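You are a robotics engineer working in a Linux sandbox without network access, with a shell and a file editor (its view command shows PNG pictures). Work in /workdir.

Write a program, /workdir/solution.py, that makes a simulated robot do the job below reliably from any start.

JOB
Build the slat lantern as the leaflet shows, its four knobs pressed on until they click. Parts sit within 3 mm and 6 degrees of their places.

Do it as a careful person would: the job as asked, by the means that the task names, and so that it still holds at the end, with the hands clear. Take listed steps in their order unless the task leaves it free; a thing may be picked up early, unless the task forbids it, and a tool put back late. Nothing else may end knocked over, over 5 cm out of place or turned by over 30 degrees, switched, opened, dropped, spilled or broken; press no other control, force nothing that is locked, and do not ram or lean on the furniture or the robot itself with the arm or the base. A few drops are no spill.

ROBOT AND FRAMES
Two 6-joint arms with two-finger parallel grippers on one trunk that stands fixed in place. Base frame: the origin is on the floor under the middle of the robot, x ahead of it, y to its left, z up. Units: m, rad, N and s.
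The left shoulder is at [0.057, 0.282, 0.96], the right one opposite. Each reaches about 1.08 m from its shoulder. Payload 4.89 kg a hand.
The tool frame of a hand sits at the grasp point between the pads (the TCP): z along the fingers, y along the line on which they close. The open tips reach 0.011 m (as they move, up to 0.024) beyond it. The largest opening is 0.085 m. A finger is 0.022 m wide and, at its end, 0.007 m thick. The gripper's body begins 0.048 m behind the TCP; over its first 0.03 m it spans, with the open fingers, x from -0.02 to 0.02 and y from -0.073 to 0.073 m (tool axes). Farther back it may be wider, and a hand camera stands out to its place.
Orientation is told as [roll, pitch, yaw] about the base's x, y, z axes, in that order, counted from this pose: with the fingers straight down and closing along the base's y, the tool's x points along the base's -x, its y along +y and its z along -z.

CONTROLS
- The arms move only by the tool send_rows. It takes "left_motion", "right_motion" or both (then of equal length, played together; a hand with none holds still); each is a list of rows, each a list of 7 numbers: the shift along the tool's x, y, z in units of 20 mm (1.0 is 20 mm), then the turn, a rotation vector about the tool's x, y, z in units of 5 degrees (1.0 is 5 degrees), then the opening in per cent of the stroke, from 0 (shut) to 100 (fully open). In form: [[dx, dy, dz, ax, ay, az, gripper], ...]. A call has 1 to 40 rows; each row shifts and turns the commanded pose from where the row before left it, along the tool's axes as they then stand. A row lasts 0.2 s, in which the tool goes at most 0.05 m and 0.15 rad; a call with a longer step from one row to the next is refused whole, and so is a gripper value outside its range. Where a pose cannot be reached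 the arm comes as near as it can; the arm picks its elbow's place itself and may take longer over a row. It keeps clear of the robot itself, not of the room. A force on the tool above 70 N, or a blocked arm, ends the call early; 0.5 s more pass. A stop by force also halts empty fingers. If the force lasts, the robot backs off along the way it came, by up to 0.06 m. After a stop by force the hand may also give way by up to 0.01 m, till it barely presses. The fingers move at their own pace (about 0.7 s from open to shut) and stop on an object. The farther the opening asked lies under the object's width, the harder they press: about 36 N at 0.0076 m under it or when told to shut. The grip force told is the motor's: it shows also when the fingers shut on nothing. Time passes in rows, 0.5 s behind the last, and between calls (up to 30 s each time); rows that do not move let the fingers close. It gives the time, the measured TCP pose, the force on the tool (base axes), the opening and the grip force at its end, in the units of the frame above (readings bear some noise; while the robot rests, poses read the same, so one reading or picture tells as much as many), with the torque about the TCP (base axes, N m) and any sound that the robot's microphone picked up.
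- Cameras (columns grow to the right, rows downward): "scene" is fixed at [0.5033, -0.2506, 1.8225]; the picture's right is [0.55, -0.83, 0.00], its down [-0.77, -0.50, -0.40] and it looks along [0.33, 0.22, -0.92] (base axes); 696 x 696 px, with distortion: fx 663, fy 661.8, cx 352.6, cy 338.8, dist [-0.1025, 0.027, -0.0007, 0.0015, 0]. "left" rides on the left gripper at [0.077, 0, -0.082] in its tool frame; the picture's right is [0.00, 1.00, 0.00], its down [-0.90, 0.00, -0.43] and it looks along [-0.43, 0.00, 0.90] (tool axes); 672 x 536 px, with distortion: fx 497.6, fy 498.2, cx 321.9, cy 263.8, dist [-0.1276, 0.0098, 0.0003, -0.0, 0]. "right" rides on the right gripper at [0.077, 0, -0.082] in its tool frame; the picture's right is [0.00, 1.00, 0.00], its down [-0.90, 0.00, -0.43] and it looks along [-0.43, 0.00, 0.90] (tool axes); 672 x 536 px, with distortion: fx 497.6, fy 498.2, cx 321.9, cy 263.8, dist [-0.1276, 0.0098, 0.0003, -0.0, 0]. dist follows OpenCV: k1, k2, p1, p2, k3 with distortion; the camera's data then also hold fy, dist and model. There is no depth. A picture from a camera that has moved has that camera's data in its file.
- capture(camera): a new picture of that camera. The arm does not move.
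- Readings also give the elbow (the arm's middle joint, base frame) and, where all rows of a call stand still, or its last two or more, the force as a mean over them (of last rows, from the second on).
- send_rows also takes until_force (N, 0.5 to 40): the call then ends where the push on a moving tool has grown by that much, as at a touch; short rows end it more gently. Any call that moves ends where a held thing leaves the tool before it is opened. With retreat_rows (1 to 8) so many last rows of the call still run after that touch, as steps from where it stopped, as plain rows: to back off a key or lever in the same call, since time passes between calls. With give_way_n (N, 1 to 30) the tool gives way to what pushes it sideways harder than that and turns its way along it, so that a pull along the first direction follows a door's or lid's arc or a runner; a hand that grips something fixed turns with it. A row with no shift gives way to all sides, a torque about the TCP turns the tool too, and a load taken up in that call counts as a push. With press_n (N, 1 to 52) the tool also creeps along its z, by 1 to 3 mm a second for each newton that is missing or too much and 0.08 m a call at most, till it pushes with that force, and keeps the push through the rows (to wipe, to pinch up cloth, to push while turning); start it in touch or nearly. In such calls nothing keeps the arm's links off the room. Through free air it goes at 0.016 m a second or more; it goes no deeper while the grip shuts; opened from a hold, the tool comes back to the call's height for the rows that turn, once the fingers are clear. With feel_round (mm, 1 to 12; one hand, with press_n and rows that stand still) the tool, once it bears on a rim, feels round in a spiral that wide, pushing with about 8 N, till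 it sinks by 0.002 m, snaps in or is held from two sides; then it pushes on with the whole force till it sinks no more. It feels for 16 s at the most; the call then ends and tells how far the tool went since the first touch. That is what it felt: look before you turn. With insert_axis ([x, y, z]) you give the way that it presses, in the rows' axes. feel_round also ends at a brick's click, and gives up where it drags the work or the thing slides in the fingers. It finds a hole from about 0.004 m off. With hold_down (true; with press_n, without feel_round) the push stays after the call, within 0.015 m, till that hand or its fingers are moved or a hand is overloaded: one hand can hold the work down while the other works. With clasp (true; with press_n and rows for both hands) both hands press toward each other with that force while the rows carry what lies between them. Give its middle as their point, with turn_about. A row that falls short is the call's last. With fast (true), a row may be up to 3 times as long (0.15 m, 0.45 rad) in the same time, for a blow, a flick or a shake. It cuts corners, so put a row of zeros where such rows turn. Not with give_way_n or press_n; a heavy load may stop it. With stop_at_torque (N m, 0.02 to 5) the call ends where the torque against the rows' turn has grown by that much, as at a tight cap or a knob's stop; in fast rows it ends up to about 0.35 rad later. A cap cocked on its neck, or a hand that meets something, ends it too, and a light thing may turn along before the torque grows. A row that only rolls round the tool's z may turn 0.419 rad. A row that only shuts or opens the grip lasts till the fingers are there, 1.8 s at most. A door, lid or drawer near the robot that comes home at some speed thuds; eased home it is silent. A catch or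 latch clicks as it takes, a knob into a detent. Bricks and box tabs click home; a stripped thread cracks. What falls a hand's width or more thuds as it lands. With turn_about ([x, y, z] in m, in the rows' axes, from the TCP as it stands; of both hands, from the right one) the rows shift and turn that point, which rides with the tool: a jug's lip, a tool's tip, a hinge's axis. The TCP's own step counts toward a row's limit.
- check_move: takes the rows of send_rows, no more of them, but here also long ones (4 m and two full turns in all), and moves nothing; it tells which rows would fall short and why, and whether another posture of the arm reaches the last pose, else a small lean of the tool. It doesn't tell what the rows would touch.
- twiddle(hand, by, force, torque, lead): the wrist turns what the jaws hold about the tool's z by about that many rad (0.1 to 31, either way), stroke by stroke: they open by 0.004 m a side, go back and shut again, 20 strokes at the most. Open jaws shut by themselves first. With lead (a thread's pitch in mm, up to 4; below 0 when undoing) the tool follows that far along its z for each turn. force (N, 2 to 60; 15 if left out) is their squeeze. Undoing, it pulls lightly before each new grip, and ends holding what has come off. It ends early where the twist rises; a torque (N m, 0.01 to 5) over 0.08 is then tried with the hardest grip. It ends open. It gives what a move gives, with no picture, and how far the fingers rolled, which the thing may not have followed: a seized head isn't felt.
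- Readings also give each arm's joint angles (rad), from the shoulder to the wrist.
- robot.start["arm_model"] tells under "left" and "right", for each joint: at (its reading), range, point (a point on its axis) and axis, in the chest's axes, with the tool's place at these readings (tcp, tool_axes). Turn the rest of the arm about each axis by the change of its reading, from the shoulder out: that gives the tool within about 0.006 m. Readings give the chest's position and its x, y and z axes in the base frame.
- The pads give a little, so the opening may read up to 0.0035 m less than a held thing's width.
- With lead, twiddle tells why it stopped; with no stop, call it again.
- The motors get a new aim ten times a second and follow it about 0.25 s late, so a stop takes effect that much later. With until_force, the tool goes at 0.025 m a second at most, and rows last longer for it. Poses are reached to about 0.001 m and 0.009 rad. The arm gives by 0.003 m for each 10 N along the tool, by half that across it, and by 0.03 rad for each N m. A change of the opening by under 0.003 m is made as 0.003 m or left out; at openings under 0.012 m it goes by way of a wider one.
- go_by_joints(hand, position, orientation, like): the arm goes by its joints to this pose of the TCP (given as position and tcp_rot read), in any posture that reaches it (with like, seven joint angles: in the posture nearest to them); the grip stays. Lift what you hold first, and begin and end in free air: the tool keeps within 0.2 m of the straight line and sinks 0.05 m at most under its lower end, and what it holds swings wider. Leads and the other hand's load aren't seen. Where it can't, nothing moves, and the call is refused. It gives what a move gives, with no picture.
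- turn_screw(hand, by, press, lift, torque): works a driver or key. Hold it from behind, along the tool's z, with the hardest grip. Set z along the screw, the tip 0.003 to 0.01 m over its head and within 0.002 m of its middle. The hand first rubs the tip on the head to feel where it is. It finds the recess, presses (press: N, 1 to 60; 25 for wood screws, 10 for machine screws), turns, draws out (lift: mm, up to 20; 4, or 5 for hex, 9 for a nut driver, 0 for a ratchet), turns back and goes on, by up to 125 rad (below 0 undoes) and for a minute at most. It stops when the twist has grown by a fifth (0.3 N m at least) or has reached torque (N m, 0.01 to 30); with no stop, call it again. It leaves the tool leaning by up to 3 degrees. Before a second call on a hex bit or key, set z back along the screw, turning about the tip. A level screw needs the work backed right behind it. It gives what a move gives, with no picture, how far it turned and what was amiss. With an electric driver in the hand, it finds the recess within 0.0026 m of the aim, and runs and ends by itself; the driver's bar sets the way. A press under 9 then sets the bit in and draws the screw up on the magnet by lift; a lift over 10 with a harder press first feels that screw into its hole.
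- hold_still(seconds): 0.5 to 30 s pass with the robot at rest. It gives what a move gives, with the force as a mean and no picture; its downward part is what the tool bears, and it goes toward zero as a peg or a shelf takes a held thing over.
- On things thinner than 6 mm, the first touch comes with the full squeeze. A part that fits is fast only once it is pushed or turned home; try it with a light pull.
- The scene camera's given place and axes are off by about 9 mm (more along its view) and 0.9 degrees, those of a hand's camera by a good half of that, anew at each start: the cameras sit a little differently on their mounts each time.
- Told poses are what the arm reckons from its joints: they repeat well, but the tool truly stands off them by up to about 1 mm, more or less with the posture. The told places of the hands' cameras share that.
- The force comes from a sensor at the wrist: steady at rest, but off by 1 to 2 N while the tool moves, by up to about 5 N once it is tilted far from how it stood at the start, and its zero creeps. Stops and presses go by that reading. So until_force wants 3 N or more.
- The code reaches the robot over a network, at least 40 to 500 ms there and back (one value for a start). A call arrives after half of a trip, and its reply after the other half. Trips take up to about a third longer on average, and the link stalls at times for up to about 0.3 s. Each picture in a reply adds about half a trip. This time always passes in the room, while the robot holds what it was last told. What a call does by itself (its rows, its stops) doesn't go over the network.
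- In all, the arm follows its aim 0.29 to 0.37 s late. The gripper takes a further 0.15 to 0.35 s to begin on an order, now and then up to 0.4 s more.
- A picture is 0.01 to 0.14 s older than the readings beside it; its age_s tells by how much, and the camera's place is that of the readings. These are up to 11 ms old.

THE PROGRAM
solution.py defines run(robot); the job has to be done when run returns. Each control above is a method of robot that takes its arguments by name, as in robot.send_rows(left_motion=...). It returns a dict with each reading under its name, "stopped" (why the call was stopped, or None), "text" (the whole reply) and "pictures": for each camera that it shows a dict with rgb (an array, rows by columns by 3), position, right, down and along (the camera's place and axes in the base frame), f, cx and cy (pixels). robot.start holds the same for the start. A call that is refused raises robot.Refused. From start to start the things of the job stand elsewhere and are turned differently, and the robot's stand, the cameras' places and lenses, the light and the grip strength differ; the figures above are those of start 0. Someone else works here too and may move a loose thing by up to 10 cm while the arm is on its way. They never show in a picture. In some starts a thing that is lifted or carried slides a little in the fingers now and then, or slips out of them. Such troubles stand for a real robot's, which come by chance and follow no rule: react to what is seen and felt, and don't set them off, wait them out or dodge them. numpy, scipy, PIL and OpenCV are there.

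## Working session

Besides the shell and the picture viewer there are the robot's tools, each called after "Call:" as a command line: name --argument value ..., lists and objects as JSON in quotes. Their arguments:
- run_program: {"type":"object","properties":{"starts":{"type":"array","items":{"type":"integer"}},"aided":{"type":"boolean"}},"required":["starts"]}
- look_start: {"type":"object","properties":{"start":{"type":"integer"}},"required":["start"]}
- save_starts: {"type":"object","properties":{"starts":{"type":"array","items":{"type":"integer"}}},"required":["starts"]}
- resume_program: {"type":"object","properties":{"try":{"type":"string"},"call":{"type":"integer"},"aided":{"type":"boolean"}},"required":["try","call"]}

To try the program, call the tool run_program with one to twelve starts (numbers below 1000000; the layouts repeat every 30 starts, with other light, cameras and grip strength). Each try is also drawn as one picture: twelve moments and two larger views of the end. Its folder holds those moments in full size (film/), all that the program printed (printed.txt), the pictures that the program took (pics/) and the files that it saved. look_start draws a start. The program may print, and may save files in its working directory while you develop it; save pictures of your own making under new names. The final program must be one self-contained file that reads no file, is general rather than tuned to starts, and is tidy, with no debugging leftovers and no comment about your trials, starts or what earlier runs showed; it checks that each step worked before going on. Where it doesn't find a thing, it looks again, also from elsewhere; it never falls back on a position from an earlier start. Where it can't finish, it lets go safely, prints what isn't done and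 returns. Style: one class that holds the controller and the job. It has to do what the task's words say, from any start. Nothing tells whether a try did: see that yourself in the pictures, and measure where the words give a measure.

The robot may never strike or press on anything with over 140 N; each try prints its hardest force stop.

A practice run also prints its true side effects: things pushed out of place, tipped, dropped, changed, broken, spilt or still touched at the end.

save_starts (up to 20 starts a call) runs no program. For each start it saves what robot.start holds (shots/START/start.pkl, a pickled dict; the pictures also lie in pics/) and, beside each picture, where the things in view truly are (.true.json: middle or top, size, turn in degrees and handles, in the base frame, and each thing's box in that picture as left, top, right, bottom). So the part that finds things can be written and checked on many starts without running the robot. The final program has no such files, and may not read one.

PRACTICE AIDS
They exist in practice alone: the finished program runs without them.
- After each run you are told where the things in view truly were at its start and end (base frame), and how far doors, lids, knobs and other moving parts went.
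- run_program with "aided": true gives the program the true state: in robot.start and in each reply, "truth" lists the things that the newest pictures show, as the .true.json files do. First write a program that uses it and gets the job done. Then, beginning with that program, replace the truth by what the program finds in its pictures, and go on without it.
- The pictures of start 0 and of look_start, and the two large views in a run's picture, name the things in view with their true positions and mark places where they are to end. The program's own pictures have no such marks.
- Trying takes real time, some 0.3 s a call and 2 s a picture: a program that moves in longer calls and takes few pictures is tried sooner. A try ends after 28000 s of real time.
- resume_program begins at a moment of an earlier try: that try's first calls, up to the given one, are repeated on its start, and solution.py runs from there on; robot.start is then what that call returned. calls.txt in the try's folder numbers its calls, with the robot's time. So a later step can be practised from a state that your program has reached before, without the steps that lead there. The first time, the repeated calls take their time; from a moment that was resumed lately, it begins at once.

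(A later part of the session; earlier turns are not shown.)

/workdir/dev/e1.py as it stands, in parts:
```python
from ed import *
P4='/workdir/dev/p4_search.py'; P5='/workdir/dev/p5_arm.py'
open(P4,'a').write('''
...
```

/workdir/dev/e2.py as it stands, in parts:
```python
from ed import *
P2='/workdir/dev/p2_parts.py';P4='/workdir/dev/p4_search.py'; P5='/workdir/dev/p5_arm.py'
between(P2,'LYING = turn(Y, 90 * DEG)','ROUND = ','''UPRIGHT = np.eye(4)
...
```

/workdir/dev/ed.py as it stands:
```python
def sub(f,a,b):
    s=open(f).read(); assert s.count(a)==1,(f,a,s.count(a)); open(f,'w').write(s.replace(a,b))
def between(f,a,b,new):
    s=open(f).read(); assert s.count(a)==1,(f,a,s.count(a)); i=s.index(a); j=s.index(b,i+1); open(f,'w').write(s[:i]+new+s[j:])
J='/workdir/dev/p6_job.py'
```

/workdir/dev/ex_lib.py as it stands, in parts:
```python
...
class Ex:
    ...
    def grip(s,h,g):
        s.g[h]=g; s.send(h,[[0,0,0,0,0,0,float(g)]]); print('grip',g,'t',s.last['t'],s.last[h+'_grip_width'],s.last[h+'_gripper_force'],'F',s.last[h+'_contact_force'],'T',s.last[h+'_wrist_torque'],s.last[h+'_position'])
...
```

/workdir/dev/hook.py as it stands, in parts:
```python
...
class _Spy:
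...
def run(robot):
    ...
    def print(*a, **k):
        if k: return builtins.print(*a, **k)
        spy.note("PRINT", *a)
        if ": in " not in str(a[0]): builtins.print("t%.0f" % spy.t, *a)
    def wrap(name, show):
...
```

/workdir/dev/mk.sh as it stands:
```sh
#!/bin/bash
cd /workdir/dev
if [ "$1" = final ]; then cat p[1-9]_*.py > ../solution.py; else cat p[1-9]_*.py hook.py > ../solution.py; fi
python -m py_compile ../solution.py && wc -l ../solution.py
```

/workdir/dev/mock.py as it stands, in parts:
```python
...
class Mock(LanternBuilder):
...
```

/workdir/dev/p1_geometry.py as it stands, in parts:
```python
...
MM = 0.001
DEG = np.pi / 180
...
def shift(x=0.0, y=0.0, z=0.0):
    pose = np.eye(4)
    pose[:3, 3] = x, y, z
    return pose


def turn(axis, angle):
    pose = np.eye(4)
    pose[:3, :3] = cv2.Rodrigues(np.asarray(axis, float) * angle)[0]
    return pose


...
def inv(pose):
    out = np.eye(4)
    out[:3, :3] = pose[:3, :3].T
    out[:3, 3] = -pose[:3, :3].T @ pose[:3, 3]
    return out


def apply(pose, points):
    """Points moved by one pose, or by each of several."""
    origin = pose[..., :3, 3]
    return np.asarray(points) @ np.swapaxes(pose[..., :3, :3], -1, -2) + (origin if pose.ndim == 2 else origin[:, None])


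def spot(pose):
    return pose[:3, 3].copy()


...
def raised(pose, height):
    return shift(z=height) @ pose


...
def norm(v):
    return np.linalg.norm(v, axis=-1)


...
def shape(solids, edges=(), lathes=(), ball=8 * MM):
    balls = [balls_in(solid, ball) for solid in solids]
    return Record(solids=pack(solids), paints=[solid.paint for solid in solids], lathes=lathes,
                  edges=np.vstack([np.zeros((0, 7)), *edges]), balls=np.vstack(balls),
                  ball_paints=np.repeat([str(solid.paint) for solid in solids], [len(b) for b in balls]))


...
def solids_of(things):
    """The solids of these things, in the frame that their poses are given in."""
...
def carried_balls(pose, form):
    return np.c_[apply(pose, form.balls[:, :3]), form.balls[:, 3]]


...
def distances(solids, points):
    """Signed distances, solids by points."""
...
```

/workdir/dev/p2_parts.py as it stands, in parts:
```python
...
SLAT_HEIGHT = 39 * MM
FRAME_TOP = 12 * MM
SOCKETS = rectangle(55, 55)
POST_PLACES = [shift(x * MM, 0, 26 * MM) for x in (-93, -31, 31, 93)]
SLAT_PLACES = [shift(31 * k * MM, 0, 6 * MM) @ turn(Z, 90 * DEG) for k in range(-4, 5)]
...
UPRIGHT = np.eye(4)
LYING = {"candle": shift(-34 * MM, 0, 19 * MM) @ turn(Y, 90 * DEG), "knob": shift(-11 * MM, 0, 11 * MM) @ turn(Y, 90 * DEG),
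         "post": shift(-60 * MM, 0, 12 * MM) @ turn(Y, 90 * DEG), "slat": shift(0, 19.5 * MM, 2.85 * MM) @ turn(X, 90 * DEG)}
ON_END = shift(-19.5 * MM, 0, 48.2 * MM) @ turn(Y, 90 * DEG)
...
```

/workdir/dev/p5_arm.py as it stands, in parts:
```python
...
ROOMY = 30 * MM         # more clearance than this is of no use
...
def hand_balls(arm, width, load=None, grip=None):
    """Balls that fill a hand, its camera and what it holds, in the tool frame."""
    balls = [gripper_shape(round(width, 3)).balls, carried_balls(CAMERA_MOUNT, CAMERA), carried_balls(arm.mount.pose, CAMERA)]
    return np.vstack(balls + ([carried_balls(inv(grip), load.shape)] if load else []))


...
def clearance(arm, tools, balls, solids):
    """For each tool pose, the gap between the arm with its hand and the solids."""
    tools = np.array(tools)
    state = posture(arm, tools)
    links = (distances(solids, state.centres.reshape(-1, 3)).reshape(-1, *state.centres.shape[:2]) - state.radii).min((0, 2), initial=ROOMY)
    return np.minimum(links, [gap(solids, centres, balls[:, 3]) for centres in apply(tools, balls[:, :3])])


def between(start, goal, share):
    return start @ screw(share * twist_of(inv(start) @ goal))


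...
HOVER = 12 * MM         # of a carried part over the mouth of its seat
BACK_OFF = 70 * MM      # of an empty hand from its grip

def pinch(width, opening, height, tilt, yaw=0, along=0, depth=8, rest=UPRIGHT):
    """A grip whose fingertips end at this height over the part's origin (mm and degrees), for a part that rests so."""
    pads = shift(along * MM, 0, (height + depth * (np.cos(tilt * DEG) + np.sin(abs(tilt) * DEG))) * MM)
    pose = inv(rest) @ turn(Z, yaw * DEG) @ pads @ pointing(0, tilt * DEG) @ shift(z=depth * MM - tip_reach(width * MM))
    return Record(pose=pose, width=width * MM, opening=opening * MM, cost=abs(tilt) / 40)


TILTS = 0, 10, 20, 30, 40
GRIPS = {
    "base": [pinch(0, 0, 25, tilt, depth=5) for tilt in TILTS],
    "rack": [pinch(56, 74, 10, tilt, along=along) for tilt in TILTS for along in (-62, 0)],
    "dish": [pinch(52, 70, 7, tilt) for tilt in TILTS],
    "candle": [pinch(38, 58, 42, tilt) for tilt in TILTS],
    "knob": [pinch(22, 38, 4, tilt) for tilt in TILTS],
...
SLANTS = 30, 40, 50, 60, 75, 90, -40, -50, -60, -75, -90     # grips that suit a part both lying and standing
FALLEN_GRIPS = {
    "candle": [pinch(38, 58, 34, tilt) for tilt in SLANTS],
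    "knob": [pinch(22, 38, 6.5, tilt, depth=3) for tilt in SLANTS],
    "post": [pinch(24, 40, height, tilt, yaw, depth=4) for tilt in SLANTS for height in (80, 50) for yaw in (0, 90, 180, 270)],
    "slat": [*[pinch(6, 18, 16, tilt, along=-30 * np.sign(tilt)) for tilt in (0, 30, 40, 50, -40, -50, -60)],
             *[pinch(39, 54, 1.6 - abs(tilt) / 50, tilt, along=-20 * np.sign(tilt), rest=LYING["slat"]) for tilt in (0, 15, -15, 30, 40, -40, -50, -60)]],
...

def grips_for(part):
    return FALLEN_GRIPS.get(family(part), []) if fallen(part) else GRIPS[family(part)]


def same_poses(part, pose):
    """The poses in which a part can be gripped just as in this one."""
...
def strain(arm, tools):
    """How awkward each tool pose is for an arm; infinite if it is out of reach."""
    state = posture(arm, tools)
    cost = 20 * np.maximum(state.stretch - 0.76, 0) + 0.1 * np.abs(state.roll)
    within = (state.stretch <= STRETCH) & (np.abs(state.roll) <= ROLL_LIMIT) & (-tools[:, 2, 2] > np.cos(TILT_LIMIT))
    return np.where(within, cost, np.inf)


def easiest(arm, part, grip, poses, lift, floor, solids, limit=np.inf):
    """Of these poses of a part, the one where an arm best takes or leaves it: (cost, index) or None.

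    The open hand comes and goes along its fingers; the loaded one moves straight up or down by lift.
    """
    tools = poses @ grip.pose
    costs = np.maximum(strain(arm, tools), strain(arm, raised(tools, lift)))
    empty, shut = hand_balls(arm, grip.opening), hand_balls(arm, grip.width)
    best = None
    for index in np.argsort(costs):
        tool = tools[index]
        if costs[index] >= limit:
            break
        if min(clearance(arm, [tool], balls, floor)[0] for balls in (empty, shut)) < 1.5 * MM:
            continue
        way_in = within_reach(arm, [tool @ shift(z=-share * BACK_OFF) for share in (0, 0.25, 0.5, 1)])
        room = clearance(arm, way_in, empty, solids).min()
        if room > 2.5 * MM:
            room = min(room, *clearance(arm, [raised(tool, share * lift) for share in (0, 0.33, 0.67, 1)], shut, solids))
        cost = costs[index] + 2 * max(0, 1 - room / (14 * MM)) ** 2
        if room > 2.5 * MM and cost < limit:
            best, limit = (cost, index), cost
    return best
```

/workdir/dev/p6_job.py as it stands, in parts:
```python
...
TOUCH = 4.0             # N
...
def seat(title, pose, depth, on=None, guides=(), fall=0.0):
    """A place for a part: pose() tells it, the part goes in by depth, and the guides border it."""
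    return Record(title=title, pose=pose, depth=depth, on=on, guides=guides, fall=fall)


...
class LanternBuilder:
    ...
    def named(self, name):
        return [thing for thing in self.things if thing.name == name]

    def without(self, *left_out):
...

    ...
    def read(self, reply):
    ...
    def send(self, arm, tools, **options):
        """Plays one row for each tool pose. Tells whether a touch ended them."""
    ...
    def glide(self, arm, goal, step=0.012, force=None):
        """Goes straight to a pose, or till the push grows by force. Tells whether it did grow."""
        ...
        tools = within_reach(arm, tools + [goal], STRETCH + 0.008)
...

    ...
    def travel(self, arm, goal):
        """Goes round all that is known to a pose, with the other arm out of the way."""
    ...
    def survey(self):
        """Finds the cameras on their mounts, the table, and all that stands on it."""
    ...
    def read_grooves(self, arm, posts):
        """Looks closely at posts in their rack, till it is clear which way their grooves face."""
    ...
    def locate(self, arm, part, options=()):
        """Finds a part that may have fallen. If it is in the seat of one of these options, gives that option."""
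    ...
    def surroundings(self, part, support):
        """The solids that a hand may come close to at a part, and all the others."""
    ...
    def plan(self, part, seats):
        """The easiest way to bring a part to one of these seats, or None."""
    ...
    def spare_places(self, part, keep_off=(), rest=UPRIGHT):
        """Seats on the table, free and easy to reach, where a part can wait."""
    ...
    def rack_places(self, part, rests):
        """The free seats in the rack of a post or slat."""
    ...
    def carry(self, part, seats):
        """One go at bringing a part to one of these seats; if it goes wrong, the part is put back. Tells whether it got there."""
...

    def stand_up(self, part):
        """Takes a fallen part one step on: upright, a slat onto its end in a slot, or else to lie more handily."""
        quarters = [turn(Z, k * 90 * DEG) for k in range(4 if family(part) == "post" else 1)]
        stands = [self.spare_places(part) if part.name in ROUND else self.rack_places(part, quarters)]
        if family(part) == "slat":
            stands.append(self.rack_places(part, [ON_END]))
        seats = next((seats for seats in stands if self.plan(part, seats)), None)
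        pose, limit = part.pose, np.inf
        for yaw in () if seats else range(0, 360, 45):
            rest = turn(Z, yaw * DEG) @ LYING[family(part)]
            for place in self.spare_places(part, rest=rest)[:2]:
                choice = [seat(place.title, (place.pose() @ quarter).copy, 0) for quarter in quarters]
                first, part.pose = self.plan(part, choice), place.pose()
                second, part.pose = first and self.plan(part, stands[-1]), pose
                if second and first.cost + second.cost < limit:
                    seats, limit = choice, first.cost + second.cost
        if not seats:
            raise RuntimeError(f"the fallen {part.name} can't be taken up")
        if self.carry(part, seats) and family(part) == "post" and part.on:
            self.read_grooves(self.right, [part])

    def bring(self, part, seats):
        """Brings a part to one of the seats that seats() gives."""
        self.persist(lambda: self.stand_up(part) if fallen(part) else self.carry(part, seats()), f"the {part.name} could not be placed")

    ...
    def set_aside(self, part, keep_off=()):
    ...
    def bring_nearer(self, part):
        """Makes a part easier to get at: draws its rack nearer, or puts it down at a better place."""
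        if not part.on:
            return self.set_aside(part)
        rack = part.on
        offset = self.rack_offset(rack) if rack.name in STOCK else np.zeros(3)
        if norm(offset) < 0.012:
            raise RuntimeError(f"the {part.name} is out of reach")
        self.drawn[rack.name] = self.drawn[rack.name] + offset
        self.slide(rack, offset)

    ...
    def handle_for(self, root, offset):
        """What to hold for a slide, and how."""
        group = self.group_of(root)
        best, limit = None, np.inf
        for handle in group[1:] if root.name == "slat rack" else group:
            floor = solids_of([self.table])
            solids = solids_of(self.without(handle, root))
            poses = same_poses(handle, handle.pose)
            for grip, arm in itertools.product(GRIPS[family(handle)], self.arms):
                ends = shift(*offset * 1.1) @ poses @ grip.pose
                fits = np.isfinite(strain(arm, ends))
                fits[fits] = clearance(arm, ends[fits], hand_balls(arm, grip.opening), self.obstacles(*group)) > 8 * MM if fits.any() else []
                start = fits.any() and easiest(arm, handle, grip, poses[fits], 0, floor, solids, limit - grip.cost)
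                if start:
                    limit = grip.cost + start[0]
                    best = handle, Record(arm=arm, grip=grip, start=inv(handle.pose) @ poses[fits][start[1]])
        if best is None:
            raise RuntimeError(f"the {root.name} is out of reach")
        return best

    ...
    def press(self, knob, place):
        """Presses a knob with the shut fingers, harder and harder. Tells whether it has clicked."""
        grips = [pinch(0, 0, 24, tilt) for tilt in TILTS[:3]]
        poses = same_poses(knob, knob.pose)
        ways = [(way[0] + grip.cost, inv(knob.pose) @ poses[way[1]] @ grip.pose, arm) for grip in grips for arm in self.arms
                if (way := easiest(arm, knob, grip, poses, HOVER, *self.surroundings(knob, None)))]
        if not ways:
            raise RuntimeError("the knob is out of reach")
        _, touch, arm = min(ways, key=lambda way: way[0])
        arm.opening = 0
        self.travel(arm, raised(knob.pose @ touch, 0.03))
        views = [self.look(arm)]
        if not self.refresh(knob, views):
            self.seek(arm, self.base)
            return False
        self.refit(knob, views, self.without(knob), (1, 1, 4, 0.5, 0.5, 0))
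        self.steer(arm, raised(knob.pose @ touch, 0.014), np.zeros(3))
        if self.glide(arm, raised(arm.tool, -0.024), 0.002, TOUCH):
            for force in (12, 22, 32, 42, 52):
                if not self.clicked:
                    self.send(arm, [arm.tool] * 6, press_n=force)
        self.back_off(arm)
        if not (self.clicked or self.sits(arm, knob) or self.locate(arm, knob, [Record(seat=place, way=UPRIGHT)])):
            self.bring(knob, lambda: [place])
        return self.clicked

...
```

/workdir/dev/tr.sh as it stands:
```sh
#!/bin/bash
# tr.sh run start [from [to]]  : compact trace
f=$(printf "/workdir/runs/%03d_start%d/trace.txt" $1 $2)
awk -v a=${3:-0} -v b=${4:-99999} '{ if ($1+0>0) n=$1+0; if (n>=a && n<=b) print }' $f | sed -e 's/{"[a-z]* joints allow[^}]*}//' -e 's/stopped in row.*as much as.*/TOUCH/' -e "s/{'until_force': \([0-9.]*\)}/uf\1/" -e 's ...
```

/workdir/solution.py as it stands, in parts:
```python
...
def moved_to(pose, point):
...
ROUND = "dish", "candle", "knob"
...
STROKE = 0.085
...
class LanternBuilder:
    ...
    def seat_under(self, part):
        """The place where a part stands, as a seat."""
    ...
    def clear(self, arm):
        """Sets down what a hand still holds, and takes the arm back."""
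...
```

```bash
cd /workdir/dev && W=150 ./tr.sh 15 41 136 166 | grep -v "^[0-9]* LOOK"; echo; W=170 ./tr.sh 15 57 644 655 | grep -v "^[0-9]* LOOK";  W=170 ./tr.sh 15 57 698 709 | grep -v "^[0-9]* LOOK"
```

```text
136 t268 R take/take/shut_on/set_opening r1 p [766.4,-126.5,875.5] F [0.2,0.4,0.5] w 24.0 
137 t270 R take/take r6 p [765.8,-126.5,905.1] F [0.7,0.1,-1.6] w 24.0 
 fit_load corner post d [-0.09,0.31,-0.05] [-0.13,0.07,0.21] sup 0.75/69
139 t275 R put/travel r19 p [767.0,-22.8,906.4] F [0.4,-0.2,-0.6] w 24.0 
 fit_load corner post d [-0.25,-0.09,0.15] [-0.15,0.15,-0.11] sup 0.81/69
 refit base d [-0.05,0.06,0.11] [0.0,0.04,0.03] sup 0.87/325
141 t277 R put/steer r2 p [767.0,-22.8,906.4] F [0.4,-0.2,-0.4] w 24.0 
142 t279 R put/steer r2 p [766.9,-22.8,906.4] F [0.3,-0.1,-0.6] w 24.0 
143 t280 R put/steer r2 p [766.6,-22.1,906.3] F [0.8,-0.5,-0.4] w 24.0 
144 t282 R put/steer r2 p [767.1,-22.9,906.1] F [0.1,-0.6,-0.6] w 24.0 
145 t284 R put r4 uf4.0 p [765.9,-22.6,897.7] F [0.0,-0.3,-0.3] w 24.0 
 refit base d [0.17,-0.21,0.03] [0.03,0.02,0.1] sup 0.89/308
147 t286 R put/steer r2 p [765.9,-22.7,897.7] F [0.2,-0.3,-0.1] w 24.0 
148 t287 R put/steer r2 p [766.7,-22.4,897.6] F [0.2,-0.1,-0.5] w 24.0 
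149 t288 R put/steer r2 p [767.2,-23.4,897.7] F [0.5,0.0,-0.5] w 24.0 
150 t290 R put/steer r2 p [766.6,-22.1,897.5] F [0.5,-0.2,-0.2] w 24.0 
151 t292 R put/lower/meets r6 uf4.0 p [767.1,-22.4,893.2] F [-0.3,-0.3,0.3] w 24.0 TOUCH {'TOUCH
152 t294 R put r5 p [766.8,-22.3,906.4] F [0.8,0.1,-0.3] w 24.0 
 fit_load corner post d [-0.01,-0.02,0.02] [-0.06,0.01,0.04] sup 0.83/71
 refit base d [-0.04,-0.03,-0.05] [0.02,0.02,-0.07] sup 0.86/328
154 t296 R put/steer r2 p [766.8,-22.3,906.4] F [0.8,0.3,-0.2] w 24.0 
155 t298 R put/steer r2 p [767.1,-23.2,906.4] F [1.0,0.0,-0.3] w 24.0 
156 t299 R put/steer r2 p [767.1,-23.2,906.4] F [0.7,-0.1,-0.4] w 24.0 
157 t300 R put/steer r2 p [767.1,-23.2,906.4] F [0.7,0.0,-0.4] w 24.0 
158 t302 R put r4 uf4.0 p [765.8,-22.5,897.1] F [-0.2,-0.3,-0.1] w 24.0 
 refit base d [0.06,0.03,0.01] [0.02,0.02,0.05] sup 0.87/304
160 t304 R put/steer r2 p [766.7,-22.2,897.0] F [-0.2,-0.1,-0.6] w 24.0 
161 t306 R put/steer r2 p [766.8,-23.2,896.8] F [-0.5,0.0,-0.5] w 24.0 
162 t307 R put/steer r2 p [766.9,-23.2,897.6] F [-0.1,0.1,-0.5] w 24.0 
163 t309 R put/steer r2 p [766.9,-23.2,897.6] F [-0.1,0.0,-0.7] w 24.0 
164 t311 R put/lower/meets r6 uf4.0 p [766.9,-22.4,893.0] F [0.1,0.2,0.1] w 24.0 TOUCH {'TOUCH
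165 t313 R put r5 p [766.6,-22.4,905.9] F [0.9,-0.3,-0.8] w 24.0 
 fit_load corner post d [-0.15,-0.09,0.23] [0.03,0.11,-0.09] sup 0.80/68
 refit base d [-0.28,0.11,-0.06] [0.01,0.02,-0.08] sup 0.85/328

644 t1026 R take/take/shut_on/set_opening r1 p [641.2,-390.9,768.3] F [0.3,-1.4,0.5] w 21.6 
645 t1028 R take/take r4 p [641.1,-390.8,780.1] F [0.2,-1.3,-0.2] w 21.6 
 fit_load knob d [-0.13,-0.37,0.22] [-0.27,0.07,-0.13] sup 1.00/24
647 t1032 R put/travel r24 p [665.0,-125.3,1004.2] F [0.1,-1.2,0.0] w 0.0 stopped in row 15 (right hand): the held thing left the tool; the commanded pose is now the meas
 TEXT 't: 1031.6\nleft_position: [0.5422,0.3623,1.1195]\nleft_tcp_rot: [0.0,-0.002,-0.01]\nleft_contact_force: [0.4,-0.6,-0.9]\nleft_wrist_torque: [0.11,0.03,0.01]\nleft_
648 t1033 R put/travel/let_go/set_opening r1 p [664.9,-125.5,1004.2] F [0.1,-1.3,-0.2] w 38.0 
649 t1035 R put/travel/let_go/back_off r7 p [664.7,-125.5,1074.7] F [-0.1,-1.0,-0.3] w 38.0 
PRINT the knob has slipped out of the fingers
PRINT looking for the knob
650 t1038 R locate/glances/peer/travel r10 p [676.6,-135.0,959.8] F [0.2,-1.3,0.3] w 85.2 
652 t1041 R locate/glances/peer/travel r11 p [679.1,-118.6,959.7] F [-0.3,-1.2,0.2] w 85.2 
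654 t1044 R locate/glances/peer/travel r11 p [664.8,-110.4,959.7] F [0.2,-0.7,0.3] w 85.2 
 FOUND knob ([720.4,-302.3,748.3],'z',[-0.38,0.92,0.0],'x',[-0.0,0.0,-1.0]) 1.00/24
 TAKE knob right w22 tilt 40->50 a spare place cost 1.5
698 t1112 R take/take/shut_on/set_opening r1 p [668.6,-349.5,767.8] F [0.4,-1.2,0.7] w 21.2 
699 t1113 R take/take r4 p [668.5,-349.8,779.8] F [-0.1,-0.7,-0.6] w 21.2 
 fit_load knob d [-0.31,0.53,-0.13] [0.4,0.0,0.0] sup 0.68/24 0.81/24
701 t1115 R put/travel r23 p [668.8,-348.6,960.7] F [-0.1,-0.7,0.4] w 0.0 stopped in row 6 (right hand): the held thing left the tool; the commanded pose is now the measu
 TEXT 't: 1115.4\nleft_position: [0.5419,0.3623,1.1196]\nleft_tcp_rot: [0.0,-0.002,-0.01]\nleft_contact_force: [0.0,-0.6,0.3]\nleft_wrist_torque: [0.1,-0.01,0.0]\nleft_gr
702 t1117 R put/travel/let_go/set_opening r1 p [669.0,-348.7,960.3] F [0.2,-0.8,0.1] w 38.0 
703 t1119 R put/travel/let_go/back_off r7 p [668.6,-348.8,1030.6] F [0.4,-0.8,0.5] w 38.0 
PRINT the knob has slipped out of the fingers
PRINT looking for the knob
704 t1122 R locate/glances/peer/travel r11 p [676.8,-362.8,960.2] F [0.0,-0.6,0.3] w 85.2 
706 t1125 R locate/glances/peer/travel r11 p [684.0,-348.2,960.6] F [-0.2,-1.1,0.2] w 85.2 
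708 t1128 R locate/glances/peer/travel r11 p [673.7,-335.3,959.7] F [0.3,-1.1,0.1] w 85.2 
 FOUND knob ([673.8,-261.1,750.0],'z',[0.07,-1.0,0.0],'x',[0.0,-0.0,-1.0]) 0.97/242
 TAKE knob right w22 tilt 50->40 a spare place cost 1.1
```

```bash
cd /workdir/dev && cp p6_job.py p6_job.v5.bak && cp p5_arm.py p5.v5.bak && cat > e4.py <<'EOF'
from ed import *
S='/workdir/dev/p4_search.py'; A='/workdir/dev/p5_arm.py'
sub(A,'''def pinch(width, opening, height, tilt, yaw=0, along=0, depth=8, rest=UPRIGHT):
    """A grip whose fingertips end at this height over the part's origin (mm and degrees), for a part that rests so."""
''','''def pinch(width, opening, height, tilt, yaw=0, along=0, depth=8, rest=UPRIGHT, snug=False):
    """A grip whose fingertips end at this height over the part's origin (mm and degrees), for a part that rests so.

    A snug grip is a last resort, in which the fingers may come very close to other things.
    """
''')
sub(A,'''opening=opening * MM, cost=abs(tilt) / 40)''','''opening=opening * MM, cost=abs(tilt) / 40 + 2 * snug, room=(0.2 if snug else 2.5) * MM)''')
sub(A,'''    "knob": [pinch(22, 38, 6.5, tilt, depth=3) for tilt in SLANTS],
''','''    "knob": [*[pinch(22, 38, 6.5, tilt, depth=3) for tilt in SLANTS],
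             *[pinch(23.5, 36, 4, tilt, yaw, rest=shift(-MM) @ LYING["knob"]) for tilt in (0, 15, 30) for yaw in (90, 270)]],
''')
sub(A,'''

def grips_for(part):
    return FALLEN_GRIPS.get(family(part), []) if fallen(part) else GRIPS[family(part)]
''','''SNUG_GRIPS = {"slat": [pinch(6, 13, 29, tilt, along=-8, snug=True) for tilt in TILTS[:3]]}


def grips_for(part):
    grips = FALLEN_GRIPS.get(family(part), []) if fallen(part) else GRIPS[family(part)]
    return grips if part.on else grips + SNUG_GRIPS.get(family(part), [])
''')
sub(A,'def easiest(arm, part, grip,','def easiest(arm, grip,')
sub(A,'        if room > 2.5 * MM:\n','        if room > grip.room:\n')
sub(A,'if room > 2.5 * MM and cost','if room > grip.room and cost')
s=open(J).read()
s=s.replace('easiest(arm, part, grip','easiest(arm, grip').replace('easiest(arm, handle, grip','easiest(arm, grip').replace('self.stand_up(part)','self.put_right(part)')
open(J,'w').write(s)
between(J,'    def stand_up(','    def bring(','''    def put_right(self, part):
        """Takes a fallen or hemmed-in part one step on: upright, a slat onto its end, to lie more handily, or toward more room."""
        quarters = [turn(Z, k * 90 * DEG) for k in range(4 if family(part) == "post" else 1)]
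        stands = [self.rack_places(part, quarters) if family(part) in ("post", "slat") else self.spare_places(part)]
        if family(part) == "slat":
            stands.append(self.rack_places(part, [ON_END]))
        seats = next((seats for seats in stands if self.plan(part, seats)), None)
        pose, limit = part.pose, np.inf
        for yaw in range(0, 360, 45) if not seats and fallen(part) and family(part) in LYING else ():
            rest = turn(Z, yaw * DEG) @ LYING[family(part)]
            for place in self.spare_places(part, rest=rest)[:2]:
                choice = [seat(place.title, (place.pose() @ quarter).copy, 0) for quarter in quarters]
                first, part.pose = self.plan(part, choice), place.pose()
                second, part.pose = first and self.plan(part, stands[-1]), pose
                if second and first.cost + second.cost < limit:
                    seats, limit = choice, first.cost + second.cost
        if not seats:
            self.drag(part)
        elif self.carry(part, seats) and family(part) == "post" and part.on:
            self.read_grooves(self.right, [part])

    def touch_for(self, part, point):
        """The easiest way to set the shut fingertips on a point of a part: an arm and a tool pose."""
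        poses = np.array([shift(*point) @ turn(Z, yaw * DEG) for yaw in range(0, 360, 15)])
        ways = [(way[0] + grip.cost, arm, poses[way[1]] @ grip.pose) for grip in GRIPS["fingertips"] for arm in self.arms
                if (way := easiest(arm, grip, poses, HOVER, *self.surroundings(part, None)))]
        if not ways:
            raise RuntimeError(f"the {part.name} is out of reach")
        return min(ways, key=lambda way: way[0])[1:]

    def drag(self, part):
        """Draws a part that can't be gripped toward more room, under the shut fingertips."""
        balls, solids = carried_balls(part.pose, part.shape), solids_of(self.without(part))
        body = balls[part.shape.ball_paints == part.shape.paints[0]]
        middle = body[:, :3].mean(0)
        near = body[norm((body[:, :3] - middle)[:, :2]) < body[:, 3] + 6 * MM]
        arm, tool = self.touch_for(part, np.r_[middle[:2], (near[:, 2] + near[:, 3]).max(initial=middle[2])])

        def room(offset):
            centres = balls[:, :3] + offset
            return np.min([*distances(solids, centres), apply(inv(self.table.pose), centres)[:, 0]], 0) - balls[:, 3]

        def free(offset):
            steps = np.linspace(0, 1, 6)[:, None] * offset
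            tools = np.array([shift(*step) @ tool for step in steps])
            return (min(room(step).min() for step in steps) > min(room(0).min(), 0) - 2 * MM and np.isfinite(strain(arm, tools)).all()
                    and clearance(arm, tools, hand_balls(arm, 0), solids).min() > 2 * MM)

        lengthwise = np.linalg.svd((body[:, :3] - middle)[:, :2])[2][0]
        offsets = [apply(turn(Z, yaw * DEG), np.r_[lengthwise, 0] * length) for yaw in range(0, 360, 15) for length in (0.03, 0.048)]
        offset = max(filter(free, offsets), key=lambda offset: np.minimum(room(offset), ROOMY).mean() - 0.05 * norm(offset), default=None)
        if offset is None:
            raise RuntimeError(f"the {part.name} can't be taken up")
        arm.opening = 0
        self.travel(arm, raised(tool, 0.02))
        if self.glide(arm, raised(tool, -8 * MM), 0.002, TOUCH):
            self.send(arm, [shift(*share * offset) @ arm.tool for share in np.linspace(0, 1, 13)], press_n=TOUCH)
            part.pose = shift(*offset) @ part.pose
        self.glide(arm, raised(arm.tool, BACK_OFF))
        self.locate(arm, part)

''')
sub(J,'''        if not part.on:
            return self.set_aside(part)
''','''        if not part.on:
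            return self.put_right(part)
''')
between(J,'        grips = [pinch(0, 0, 24, tilt)','        arm.opening = 0\n        self.travel(arm, raised(knob','''        arm, tool = self.touch_for(knob, spot(knob.pose) + KNOB_HEIGHT * Z)
        touch = inv(knob.pose) @ tool
''')
sub(A,'''GRIPS = {
    "base"''','''GRIPS = {
    "fingertips": [pinch(0, 0, 0, tilt) for tilt in TILTS[:3]],
    "base"''')
sub('/workdir/dev/p2_parts.py','FRAME_TOP = 12 * MM\n','FRAME_TOP = 12 * MM\nKNOB_HEIGHT = 24 * MM\n')
EOF
python e4.py && ./mk.sh && cat mock2.py && cat > mock3.py <<'EOF'
from mock import *
# slats askew in their slots with both neighbours present
def one(st):
    m=Mock(st); m.survey(); out=[]
    rack,=m.named('slat rack'); S=sorted([t for t in m.things if family(t)=='slat'],key=lambda t:t.pose[0,3])
    for k in (2,4):
        s=S[k]; p0=s.pose
        for roll,pitch in [(8,0),(-8,0),(12,6),(-12,6),(15,-6),(-15,6),(19,6),(-24,6)]:
            s.on=None; s.pose=p0@shift(0,0,0.005*(pitch!=0)+0.003)@turn(Y,pitch*DEG)@turn(X,roll*DEG)@shift(z=-0.003)
            w=m.plan(s,m.rack_places(s,[UPRIGHT]))
            out.append('%d:%s'%(roll,'-' if not w else 'o%.0f'%(w.grip.opening*1e3)))
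        s.pose=p0; s.on=rack; out.append('|')
    print(st,' '.join(out),flush=True)
for st in (12,0,7,21): one(st)
EOF
OMP_NUM_THREADS=1 python mock3.py
```

```text
2077 ../solution.py
from mock import *
def two(a):
    st,name=a; m=Mock(st); m.survey(); rng=np.random.default_rng(st); part=min(m.named(name),key=lambda t:t.pose[0,3]); t0=time.time()
    c=spot(part.pose)
    while 1:
        P=shift(*(c[:2]+rng.uniform(-.13,.13,2)),TABLE_TOP)@turn(Z,rng.uniform(0,7))@LYING[family(part)]
        B=carried_balls(P,part.shape)
        if gap(solids_of(m.without(part)),B[:,:3],B[:,3])>.008 and B[:,0].min()>m.table.pose[0,3]+.02: break
    part.pose,part.on=P,None; err=''
    try:
        with contextlib.redirect_stdout(io.StringIO()):
            for k in range(5):
                if not fallen(part): break
                m.stand_up(part)
    except Exception as e: err=repr(e)[:45]
    if fallen(part):
        here=m.surroundings(part,None); S=same_poses(part,part.pose)
        free=[g for g in grips_for(part) for a in m.arms if easiest(a,part,g,S,.02,here[0],solids_of([]))]
        ok=[g for g in grips_for(part) for a in m.arms if easiest(a,part,g,S,.02,*here)]
        B=carried_balls(part.pose,part.shape)
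        print(name,st,k,np.round(B[:,:2].mean(0),2),'r %.2f'%min(norm(B[:,:2].mean(0)-a.shoulder[:2]) for a in m.arms),'gap %.0f'%(1e3*gap(solids_of(m.without(part)),B[:,:3],B[:,3])),len(free),len(ok))
    return name,st,k if not fallen(part) else 'X',err,round(time.time()-t0)
if __name__=='__main__':
    from multiprocessing import Pool
    with Pool(2) as p:
        for name in sys.argv[1:]:
            R=p.map(two,[(st,name) for st in range(20)]); print(name,[r[2] for r in R],{r[3] for r in R},'cpu',max(r[4] for r in R),flush=True)
12 8:o13 -8:o13 12:o13 -12:o13 15:- -15:- 19:- -24:- | 8:o13 -8:o13 12:o13 -12:o13 15:- -15:- 19:- -24:- |
0 8:o13 -8:o13 12:o13 -12:o13 15:- -15:- 19:- -24:- | 8:o13 -8:o13 12:o13 -12:o13 15:- -15:- 19:- -24:- |
7 8:o13 -8:o13 12:o13 -12:o13 15:- -15:- 19:- -24:- | 8:o13 -8:o13 12:o13 -12:o13 15:- -15:- 19:- -24:- |
21 8:o13 -8:o13 12:o13 -12:o13 15:- -15:- 19:- -24:- | 8:o13 -8:o13 12:o13 -12:o13 15:- -15:- 19:- -24:- |
```

```bash
cd /workdir/dev && cat > e5.py <<'EOF'
from ed import *
A='/workdir/dev/p5_arm.py'
sub(A,'''    A snug grip is a last resort, in which the fingers may come very close to other things.''','''    A snug grip is a last resort, in which the fingers may graze a neighbour.''')
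sub(A,'(0.2 if snug else 2.5)','(-1 if snug else 2.5)')
sub(A,'[pinch(6, 13, 29, tilt, along=-8, snug=True) for tilt in TILTS[:3]]','[pinch(6, 12.5, height, tilt, along=-8, snug=True) for tilt in TILTS[:3] for height in (28, 32)]')
EOF
python e5.py && ./mk.sh && sed -i "s/'o%.0f'%(w.grip.opening\*1e3)/'h%.0f'%(w.grip.pose[2,3]*1e3)/; s/(12,0,7,21)/(12,0)/; s/(15,-6),(-15,6),(19,6)/(15,-6),(-14,6),(17,6)/" mock3.py && OMP_NUM_THREADS=1 python mock3.py; sed -n 345,349p ../runs/015_start42/calls.txt | cut -c1-150
```

```text
2077 ../solution.py
12 8:h56 -8:h56 12:h56 -12:h56 15:h57 -14:h57 17:h52 -24:- | 8:h56 -8:h56 12:h56 -12:h56 15:h57 -14:h57 17:h52 -24:- |
0 8:h56 -8:h56 12:h56 -12:h56 15:h57 -14:h57 17:h52 -24:- | 8:h56 -8:h56 12:h56 -12:h56 15:h57 -14:h57 17:h52 -24:- |
345 558.1 s send_rows
346 559.9 s send_rows
347 560.0 s capture
348 561.6 s send_rows
349 563.3 s send_rows
```

```bash
cd /workdir/dev && cat > scen.py <<'EOF'


def scenario(b, spy):
    take0 = b.take; todo = []
    rng = np.random.default_rng(int(abs(b.left.tool[0, 3]) * 1e5))
    def take(way, part):
        ok = take0(way, part)
        if ok and todo and todo[0] is part:
            todo.pop(); arm = way.arm
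            a = rng.uniform(0, 7); d = np.array([np.cos(a), np.sin(a), 0]); h = rng.uniform(0.0, 0.08)
            goal = shift(*spot(arm.tool) + rng.uniform(.002, .007) * d + h * Z) @ turn(d, rng.uniform(0, 6) * DEG) @ moved_to(arm.tool, (0, 0, 0))
            b.glide(arm, raised(arm.tool, h)); b.glide(arm, goal)
            for g in (100 * way.grip.opening / STROKE, 0): spy.send_rows(**{arm.name + "_motion": [[0, 0, 0, 0, 0, 0, g]]})
            print("DROPPED", part.name, "%.0f" % (h * 1e3))
        return ok
    b.take = take
    drag0 = b.drag
    def drag(part):
        p = spot(part.pose); print("DRAG", part.name)
        drag0(part); print("  moved", np.round((spot(part.pose) - p) * 1e3))
    b.drag = drag
    def build():
        b.survey()
        for name in SC:
            part = min(b.named(name), key=lambda t: t.pose[0, 3])
            try:
                todo[:] = [part]
                home = b.seat_under(part)
                b.bring(part, lambda: b.spare_places(part) if name in ROUND else [home])
                print("OK", name)
            except RuntimeError as e:
                print("FAILED", name, e)
                for arm in b.arms: b.clear(arm)
                return
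    b.build = build
SC = ["yellow slat", "corner post", "teal slat", "door post", "red slat", "corner post"]
EOF
sed -i 's/if ": in " not in str(a\[0\])/if ": in " not in str(a[0]) and "looking for" not in str(a[0]) and "slipped out" not in str(a[0])/' hook.py
./mk.sh && cat scen.py >> ../solution.py
```

```text
2077 ../solution.py
```

Call:
run_program --starts '[0,12,15,23,29]'

```text
start 0: the program ran to its end; ended at 627 s after 300 calls; force stops 0; side effects: none; picture: runs/016_start0/film.png
truly, at the start (base frame, m): lantern base middle [0.777, -0.062, 0.754], turned -17.0 degrees; candle dish middle [0.785, -0.349, 0.75], turned 149.0 degrees; pillar candle middle [0.839, -0.426, 0.775], turned -113.0 degrees; corner post middle [0.844, -0.207, 0.83], turned -88.0 degrees; corner post middle [0.72, -0.21, 0.83], turned 2.0 degrees; door post middle [0.906, -0.205, 0.83], turned -88.0 degrees; door post middle [0.782, -0.209, 0.83], turned 92.0 degrees; red slat middle [0.799, 0.114, 0.765], turned -87.0 degrees; red slat middle [0.675, 0.108, 0.765], turned -87.0 degrees; red slat middle [0.891, 0.12, 0.765], turned -87.0 degrees; yellow slat middle [0.737, 0.111, 0.765], turned -87.0 degrees; yellow slat middle [0.922, 0.121, 0.765], turned -87.0 degrees; yellow slat middle [0.829, 0.116, 0.765], turned -87.0 degrees; teal slat middle [0.706, 0.109, 0.765], turned -87.0 degrees; teal slat middle [0.86, 0.118, 0.765], turned -87.0 degrees; teal slat middle [0.768, 0.113, 0.765], turned -87.0 degrees
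truly, at the end (base frame, m): lantern base middle [0.777, -0.062, 0.754], turned -17.0 degrees; candle dish middle [0.785, -0.349, 0.75], turned 149.0 degrees; pillar candle middle [0.839, -0.426, 0.775], turned -113.0 degrees; corner post middle [0.844, -0.207, 0.83], turned -88.0 degrees; corner post middle [0.721, -0.21, 0.83], turned 2.0 degrees; door post middle [0.906, -0.205, 0.83], turned -88.0 degrees; door post middle [0.712, -0.135, 0.752], turned -19.0 degrees; red slat middle [0.798, 0.114, 0.765], turned -87.0 degrees; red slat middle [0.674, 0.108, 0.765], turned -87.0 degrees; red slat middle [0.891, 0.119, 0.765], turned -87.0 degrees; yellow slat middle [0.737, 0.112, 0.765], turned -87.0 degrees; yellow slat middle [0.922, 0.121, 0.765], turned -87.0 degrees; yellow slat middle [0.829, 0.116, 0.765], turned -87.0 degrees; teal slat middle [0.705, 0.11, 0.765], turned -87.0 degrees; teal slat middle [0.86, 0.118, 0.765], turned -87.0 degrees; teal slat middle [0.767, 0.113, 0.765], turned -87.0 degrees
t68 DROPPED yellow slat 32
t144 OK yellow slat
t174 DROPPED corner post 31
t340 the corner post has slid in the fingers
t404 OK corner post
t431 DROPPED teal slat 19
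t499 OK teal slat
t531 DROPPED door post 78
t548 DRAG door post
t548 the door post can't be taken up
t548 DRAG door post
t548 the door post can't be taken up
t587 DRAG door post
t587 the door post can't be taken up
t613 DRAG door post
t613 FAILED door post the door post can't be taken up
t627 Not done: dish, candle, corner post, door post, corner post, door post, red slat, yellow slat, teal slat, red slat, yellow slat, teal slat, red slat, yellow slat, teal slat, frame, knob, knob's click, knob, knob's click, knob, knob's click, knob, knob's click
end t627 calls 300 pics 87 cpu 75

start 12: the program ran to its end; ended at 402 s after 203 calls; force stops 0; side effects: none; picture: runs/016_start12/film.png
truly, at the start (base frame, m): lantern base middle [0.743, -0.063, 0.754], turned 85.0 degrees; candle dish middle [0.922, -0.15, 0.75], turned 122.0 degrees; pillar candle middle [0.734, -0.568, 0.775], turned -63.0 degrees; corner post middle [0.857, -0.31, 0.83], turned -110.0 degrees; corner post middle [0.741, -0.267, 0.83], turned -20.0 degrees; door post middle [0.916, -0.331, 0.83], turned -110.0 degrees; door post middle [0.799, -0.288, 0.83], turned 70.0 degrees; red slat middle [0.782, 0.128, 0.765], turned -93.0 degrees; red slat middle [0.659, 0.133, 0.765], turned -93.0 degrees; red slat middle [0.875, 0.123, 0.765], turned -93.0 degrees; yellow slat middle [0.72, 0.13, 0.765], turned -93.0 degrees; yellow slat middle [0.906, 0.122, 0.765], turned -93.0 degrees; yellow slat middle [0.813, 0.126, 0.765], turned -93.0 degrees; teal slat middle [0.689, 0.132, 0.765], turned -93.0 degrees; teal slat middle [0.844, 0.125, 0.765], turned -93.0 degrees; teal slat middle [0.751, 0.129, 0.765], turned -93.0 degrees
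truly, at the end (base frame, m): lantern base middle [0.743, -0.063, 0.754], turned 85.0 degrees; candle dish middle [0.922, -0.15, 0.75], turned 122.0 degrees; pillar candle middle [0.734, -0.568, 0.775], turned -63.0 degrees; corner post middle [0.857, -0.31, 0.83], turned -110.0 degrees; corner post middle [0.87, -0.493, 0.752], turned 0.0 degrees; door post middle [0.916, -0.331, 0.83], turned -110.0 degrees; door post middle [0.799, -0.288, 0.83], turned 70.0 degrees; red slat middle [0.782, 0.128, 0.765], turned -93.0 degrees; red slat middle [0.659, 0.133, 0.765], turned -93.0 degrees; red slat middle [0.875, 0.123, 0.765], turned -93.0 degrees; yellow slat middle [0.72, 0.13, 0.765], turned -93.0 degrees; yellow slat middle [0.906, 0.122, 0.765], turned -93.0 degrees; yellow slat middle [0.813, 0.126, 0.765], turned -93.0 degrees; teal slat middle [0.69, 0.132, 0.765], turned -93.0 degrees; teal slat middle [0.844, 0.125, 0.765], turned -93.0 degrees; teal slat middle [0.751, 0.129, 0.765], turned -93.0 degrees
t58 DROPPED yellow slat 56
t113 OK yellow slat
t135 DROPPED corner post 20
t198 DRAG corner post
t232   moved [23. 18.  1.]
t299 the right arm stopped in row 14 (right hand): the arm was blocked (forearm on something outside); the commanded pose is now the measured one
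t300 the right arm stopped in row 3 (right hand): the arm was blocked (forearm on something outside); the commanded pose is now the measured one
t324 the right arm stopped in row 15 (right hand): the arm was blocked; the commanded pose is now the measured one
t347 the right arm stopped in row 16 (right hand): the arm was blocked; the commanded pose is now the measured one
t371 the right arm stopped in row 15 (right hand): the arm was blocked; the commanded pose is now the measured one
t394 the right arm stopped in row 16 (right hand): the arm was blocked; the commanded pose is now the measured one
t394 FAILED corner post the corner post could not be placed
t402 Not done: dish, candle, corner post, door post, corner post, door post, red slat, yellow slat, teal slat, red slat, yellow slat, teal slat, red slat, yellow slat, teal slat, frame, knob, knob's click, knob, knob's click, knob, knob's click, knob, knob's click
end t402 calls 203 pics 61 cpu 75

start 15: the program ran to its end; ended at 558 s after 238 calls; force stops 0; side effects: none; picture: runs/016_start15/film.png
truly, at the start (base frame, m): lantern base middle [0.778, -0.145, 0.754], turned 22.0 degrees; candle dish middle [0.909, -0.452, 0.75], turned 116.0 degrees; pillar candle middle [0.805, -0.55, 0.775], turned -113.0 degrees; corner post middle [0.929, -0.307, 0.83], turned -77.0 degrees; corner post middle [0.808, -0.333, 0.83], turned 13.0 degrees; door post middle [0.989, -0.293, 0.83], turned -77.0 degrees; door post middle [0.868, -0.32, 0.83], turned 103.0 degrees; red slat middle [0.793, 0.075, 0.765], turned -89.0 degrees; red slat middle [0.669, 0.072, 0.765], turned -89.0 degrees; red slat middle [0.886, 0.077, 0.765], turned -89.0 degrees; yellow slat middle [0.731, 0.074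, 0.765], turned -89.0 degrees; yellow slat middle [0.917, 0.077, 0.765], turned -89.0 degrees; yellow slat middle [0.824, 0.075, 0.765], turned -89.0 degrees; teal slat middle [0.7, 0.073, 0.765], turned -89.0 degrees; teal slat middle [0.855, 0.076, 0.765], turned -89.0 degrees; teal slat middle [0.762, 0.074, 0.765], turned -89.0 degrees
truly, at the end (base frame, m): lantern base middle [0.778, -0.145, 0.754], turned 22.0 degrees; candle dish middle [0.909, -0.452, 0.75], turned 116.0 degrees; pillar candle middle [0.805, -0.55, 0.775], turned -113.0 degrees; corner post middle [0.929, -0.306, 0.83], turned -78.0 degrees; corner post middle [0.668, -0.661, 0.752], turned -44.0 degrees; door post middle [0.99, -0.293, 0.83], turned -78.0 degrees; door post middle [0.868, -0.319, 0.83], turned 102.0 degrees; red slat middle [0.793, 0.075, 0.765], turned -89.0 degrees; red slat middle [0.669, 0.073, 0.765], turned -89.0 degrees; red slat middle [0.886, 0.077, 0.765], turned -89.0 degrees; yellow slat middle [0.731, 0.074, 0.765], turned -89.0 degrees; yellow slat middle [0.917, 0.077, 0.765], turned -89.0 degrees; yellow slat middle [0.824, 0.076, 0.765], turned -89.0 degrees; teal slat middle [0.697, 0.073, 0.765], turned -89.0 degrees; teal slat middle [0.855, 0.076, 0.765], turned -89.0 degrees; teal slat middle [0.762, 0.074, 0.765], turned -89.0 degrees
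t63 DROPPED yellow slat 48
t80 DRAG yellow slat
t116   moved [-36.  43.   0.]
t265 OK yellow slat
t291 DROPPED corner post 21
t307 DRAG corner post
t343   moved [ -2. -26.  -7.]
t343 DRAG corner post
t378   moved [ 6.  4. -3.]
t378 DRAG corner post
t410   moved [ -2.   1. -19.]
t410 DRAG corner post
t446   moved [28. -4.  1.]
t446 DRAG corner post
t483   moved [ 25. -17.   0.]
t546 the right arm stopped in row 18 (right hand): the arm was blocked; the commanded pose is now the measured one
t548 the right arm stopped in row 3 (right hand): the arm was blocked (hand on something outside); the commanded pose is now the measured one
t548 FAILED corner post the corner post could not be placed
t557 Not done: dish, candle, corner post, door post, corner post, door post, red slat, yellow slat, teal slat, red slat, yellow slat, teal slat, red slat, yellow slat, teal slat, frame, knob, knob's click, knob, knob's click, knob, knob's click, knob, knob's click
end t557 calls 238 pics 66 cpu 110

start 23: the program ran to its end; ended at 520 s after 250 calls; force stops 0; side effects: none; picture: runs/016_start23/film.png
truly, at the start (base frame, m): lantern base middle [0.771, -0.094, 0.754], turned -87.0 degrees; candle dish middle [0.665, -0.521, 0.75], turned -50.0 degrees; pillar candle middle [0.908, -0.571, 0.775], turned -67.0 degrees; corner post middle [0.884, -0.253, 0.83], turned -84.0 degrees; corner post middle [0.761, -0.265, 0.83], turned 6.0 degrees; door post middle [0.946, -0.247, 0.83], turned -84.0 degrees; door post middle [0.823, -0.259, 0.83], turned 96.0 degrees; red slat middle [0.812, 0.116, 0.765], turned -78.0 degrees; red slat middle [0.69, 0.091, 0.765], turned -78.0 degrees; red slat middle [0.903, 0.135, 0.765], turned -78.0 degrees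; yellow slat middle [0.751, 0.103, 0.765], turned -78.0 degrees; yellow slat middle [0.933, 0.141, 0.765], turned -78.0 degrees; yellow slat middle [0.842, 0.122, 0.765], turned -78.0 degrees; teal slat middle [0.721, 0.097, 0.765], turned -78.0 degrees; teal slat middle [0.872, 0.128, 0.765], turned -78.0 degrees; teal slat middle [0.781, 0.11, 0.765], turned -78.0 degrees
truly, at the end (base frame, m): lantern base middle [0.771, -0.094, 0.754], turned -87.0 degrees; candle dish middle [0.665, -0.521, 0.75], turned -50.0 degrees; pillar candle middle [0.908, -0.571, 0.775], turned -67.0 degrees; corner post middle [0.884, -0.253, 0.83], turned -84.0 degrees; corner post middle [0.761, -0.265, 0.83], turned 6.0 degrees; door post middle [0.946, -0.247, 0.83], turned -84.0 degrees; door post middle [0.823, -0.259, 0.83], turned 96.0 degrees; red slat middle [0.812, 0.116, 0.765], turned -78.0 degrees; red slat middle [0.681, 0.089, 0.768], turned -78.0 degrees; red slat middle [0.903, 0.135, 0.765], turned -78.0 degrees; yellow slat middle [0.751, 0.104, 0.765], turned -78.0 degrees; yellow slat middle [0.933, 0.141, 0.765], turned -78.0 degrees; yellow slat middle [0.842, 0.122, 0.765], turned -78.0 degrees; teal slat middle [0.706, 0.095, 0.762], turned -78.0 degrees; teal slat middle [0.872, 0.129, 0.765], turned -78.0 degrees; teal slat middle [0.781, 0.11, 0.765], turned -78.0 degrees
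t66 DROPPED yellow slat 73
t126 OK yellow slat
t153 DROPPED corner post 58
t326 OK corner post
t352 DROPPED teal slat 12
t366 DRAG teal slat
t425   moved [ 0.  2. -3.]
t425 DRAG teal slat
t456   moved [-38.  -9.   6.]
t456 DRAG teal slat
t456 the teal slat is out of reach
t456 DRAG teal slat
t456 the teal slat is out of reach
t486 DRAG teal slat
t486 the teal slat is out of reach
t508 DRAG teal slat
t508 FAILED teal slat the teal slat is out of reach
t520 Not done: dish, candle, corner post, door post, corner post, door post, red slat, yellow slat, teal slat, red slat, yellow slat, teal slat, red slat, yellow slat, teal slat, frame, knob, knob's click, knob, knob's click, knob, knob's click, knob, knob's click
end t520 calls 250 pics 74 cpu 93

start 29: the program ran to its end; ended at 1198 s after 586 calls; force stops 0; side effects: none; picture: runs/016_start29/film.png
truly, at the start (base frame, m): lantern base middle [0.827, -0.035, 0.754], turned 35.0 degrees; candle dish middle [0.944, -0.36, 0.75], turned 67.0 degrees; pillar candle middle [0.669, -0.283, 0.775], turned 100.0 degrees; corner post middle [0.899, -0.214, 0.83], turned -94.0 degrees; corner post middle [0.775, -0.206, 0.83], turned -4.0 degrees; door post middle [0.961, -0.218, 0.83], turned -94.0 degrees; door post middle [0.837, -0.21, 0.83], turned 86.0 degrees; red slat middle [0.802, 0.183, 0.765], turned -81.0 degrees; red slat middle [0.68, 0.163, 0.765], turned -81.0 degrees; red slat middle [0.894, 0.198, 0.765], turned -81.0 degrees; yellow slat middle [0.741, 0.173, 0.765], turned -81.0 degrees; yellow slat middle [0.924, 0.203, 0.765], turned -81.0 degrees; yellow slat middle [0.833, 0.188, 0.765], turned -81.0 degrees; teal slat middle [0.71, 0.168, 0.765], turned -81.0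 degrees; teal slat middle [0.863, 0.193, 0.765], turned -81.0 degrees; teal slat middle [0.771, 0.178, 0.765], turned -81.0 degrees
truly, at the end (base frame, m): 
t67 DROPPED yellow slat 48
t121 OK yellow slat
t148 DROPPED corner post 13
t201 the left arm fell short
t201 DRAG corner post
t231   moved [ 15. -10.  32.]
t361 OK corner post
t388 DROPPED teal slat 5
t445 OK teal slat
t470 DROPPED door post 47
t486 DRAG door post
t523   moved [-28.   9.   1.]
t631 OK door post
t656 DROPPED red slat 50
t674 DRAG red slat
t704   moved [-65. -19. -15.]
t704 DRAG red slat
t736   moved [-2. -1. -3.]
t736 DRAG red slat
t765   moved [ -3. -12.  -1.]
t765 DRAG red slat
t795   moved [-7. -6.  4.]
t795 DRAG red slat
t828   moved [ -3. -43.   2.]
t993 OK red slat
t1021 DROPPED corner post 58
t1192 OK corner post
t1198 Not done: dish, candle, corner post, door post, corner post, door post, red slat, yellow slat, teal slat, red slat, yellow slat, teal slat, red slat, yellow slat, teal slat, frame, knob, knob's click, knob, knob's click, knob, knob's click, knob, knob's click
end t1198 calls 586 pics 162 cpu 158
```

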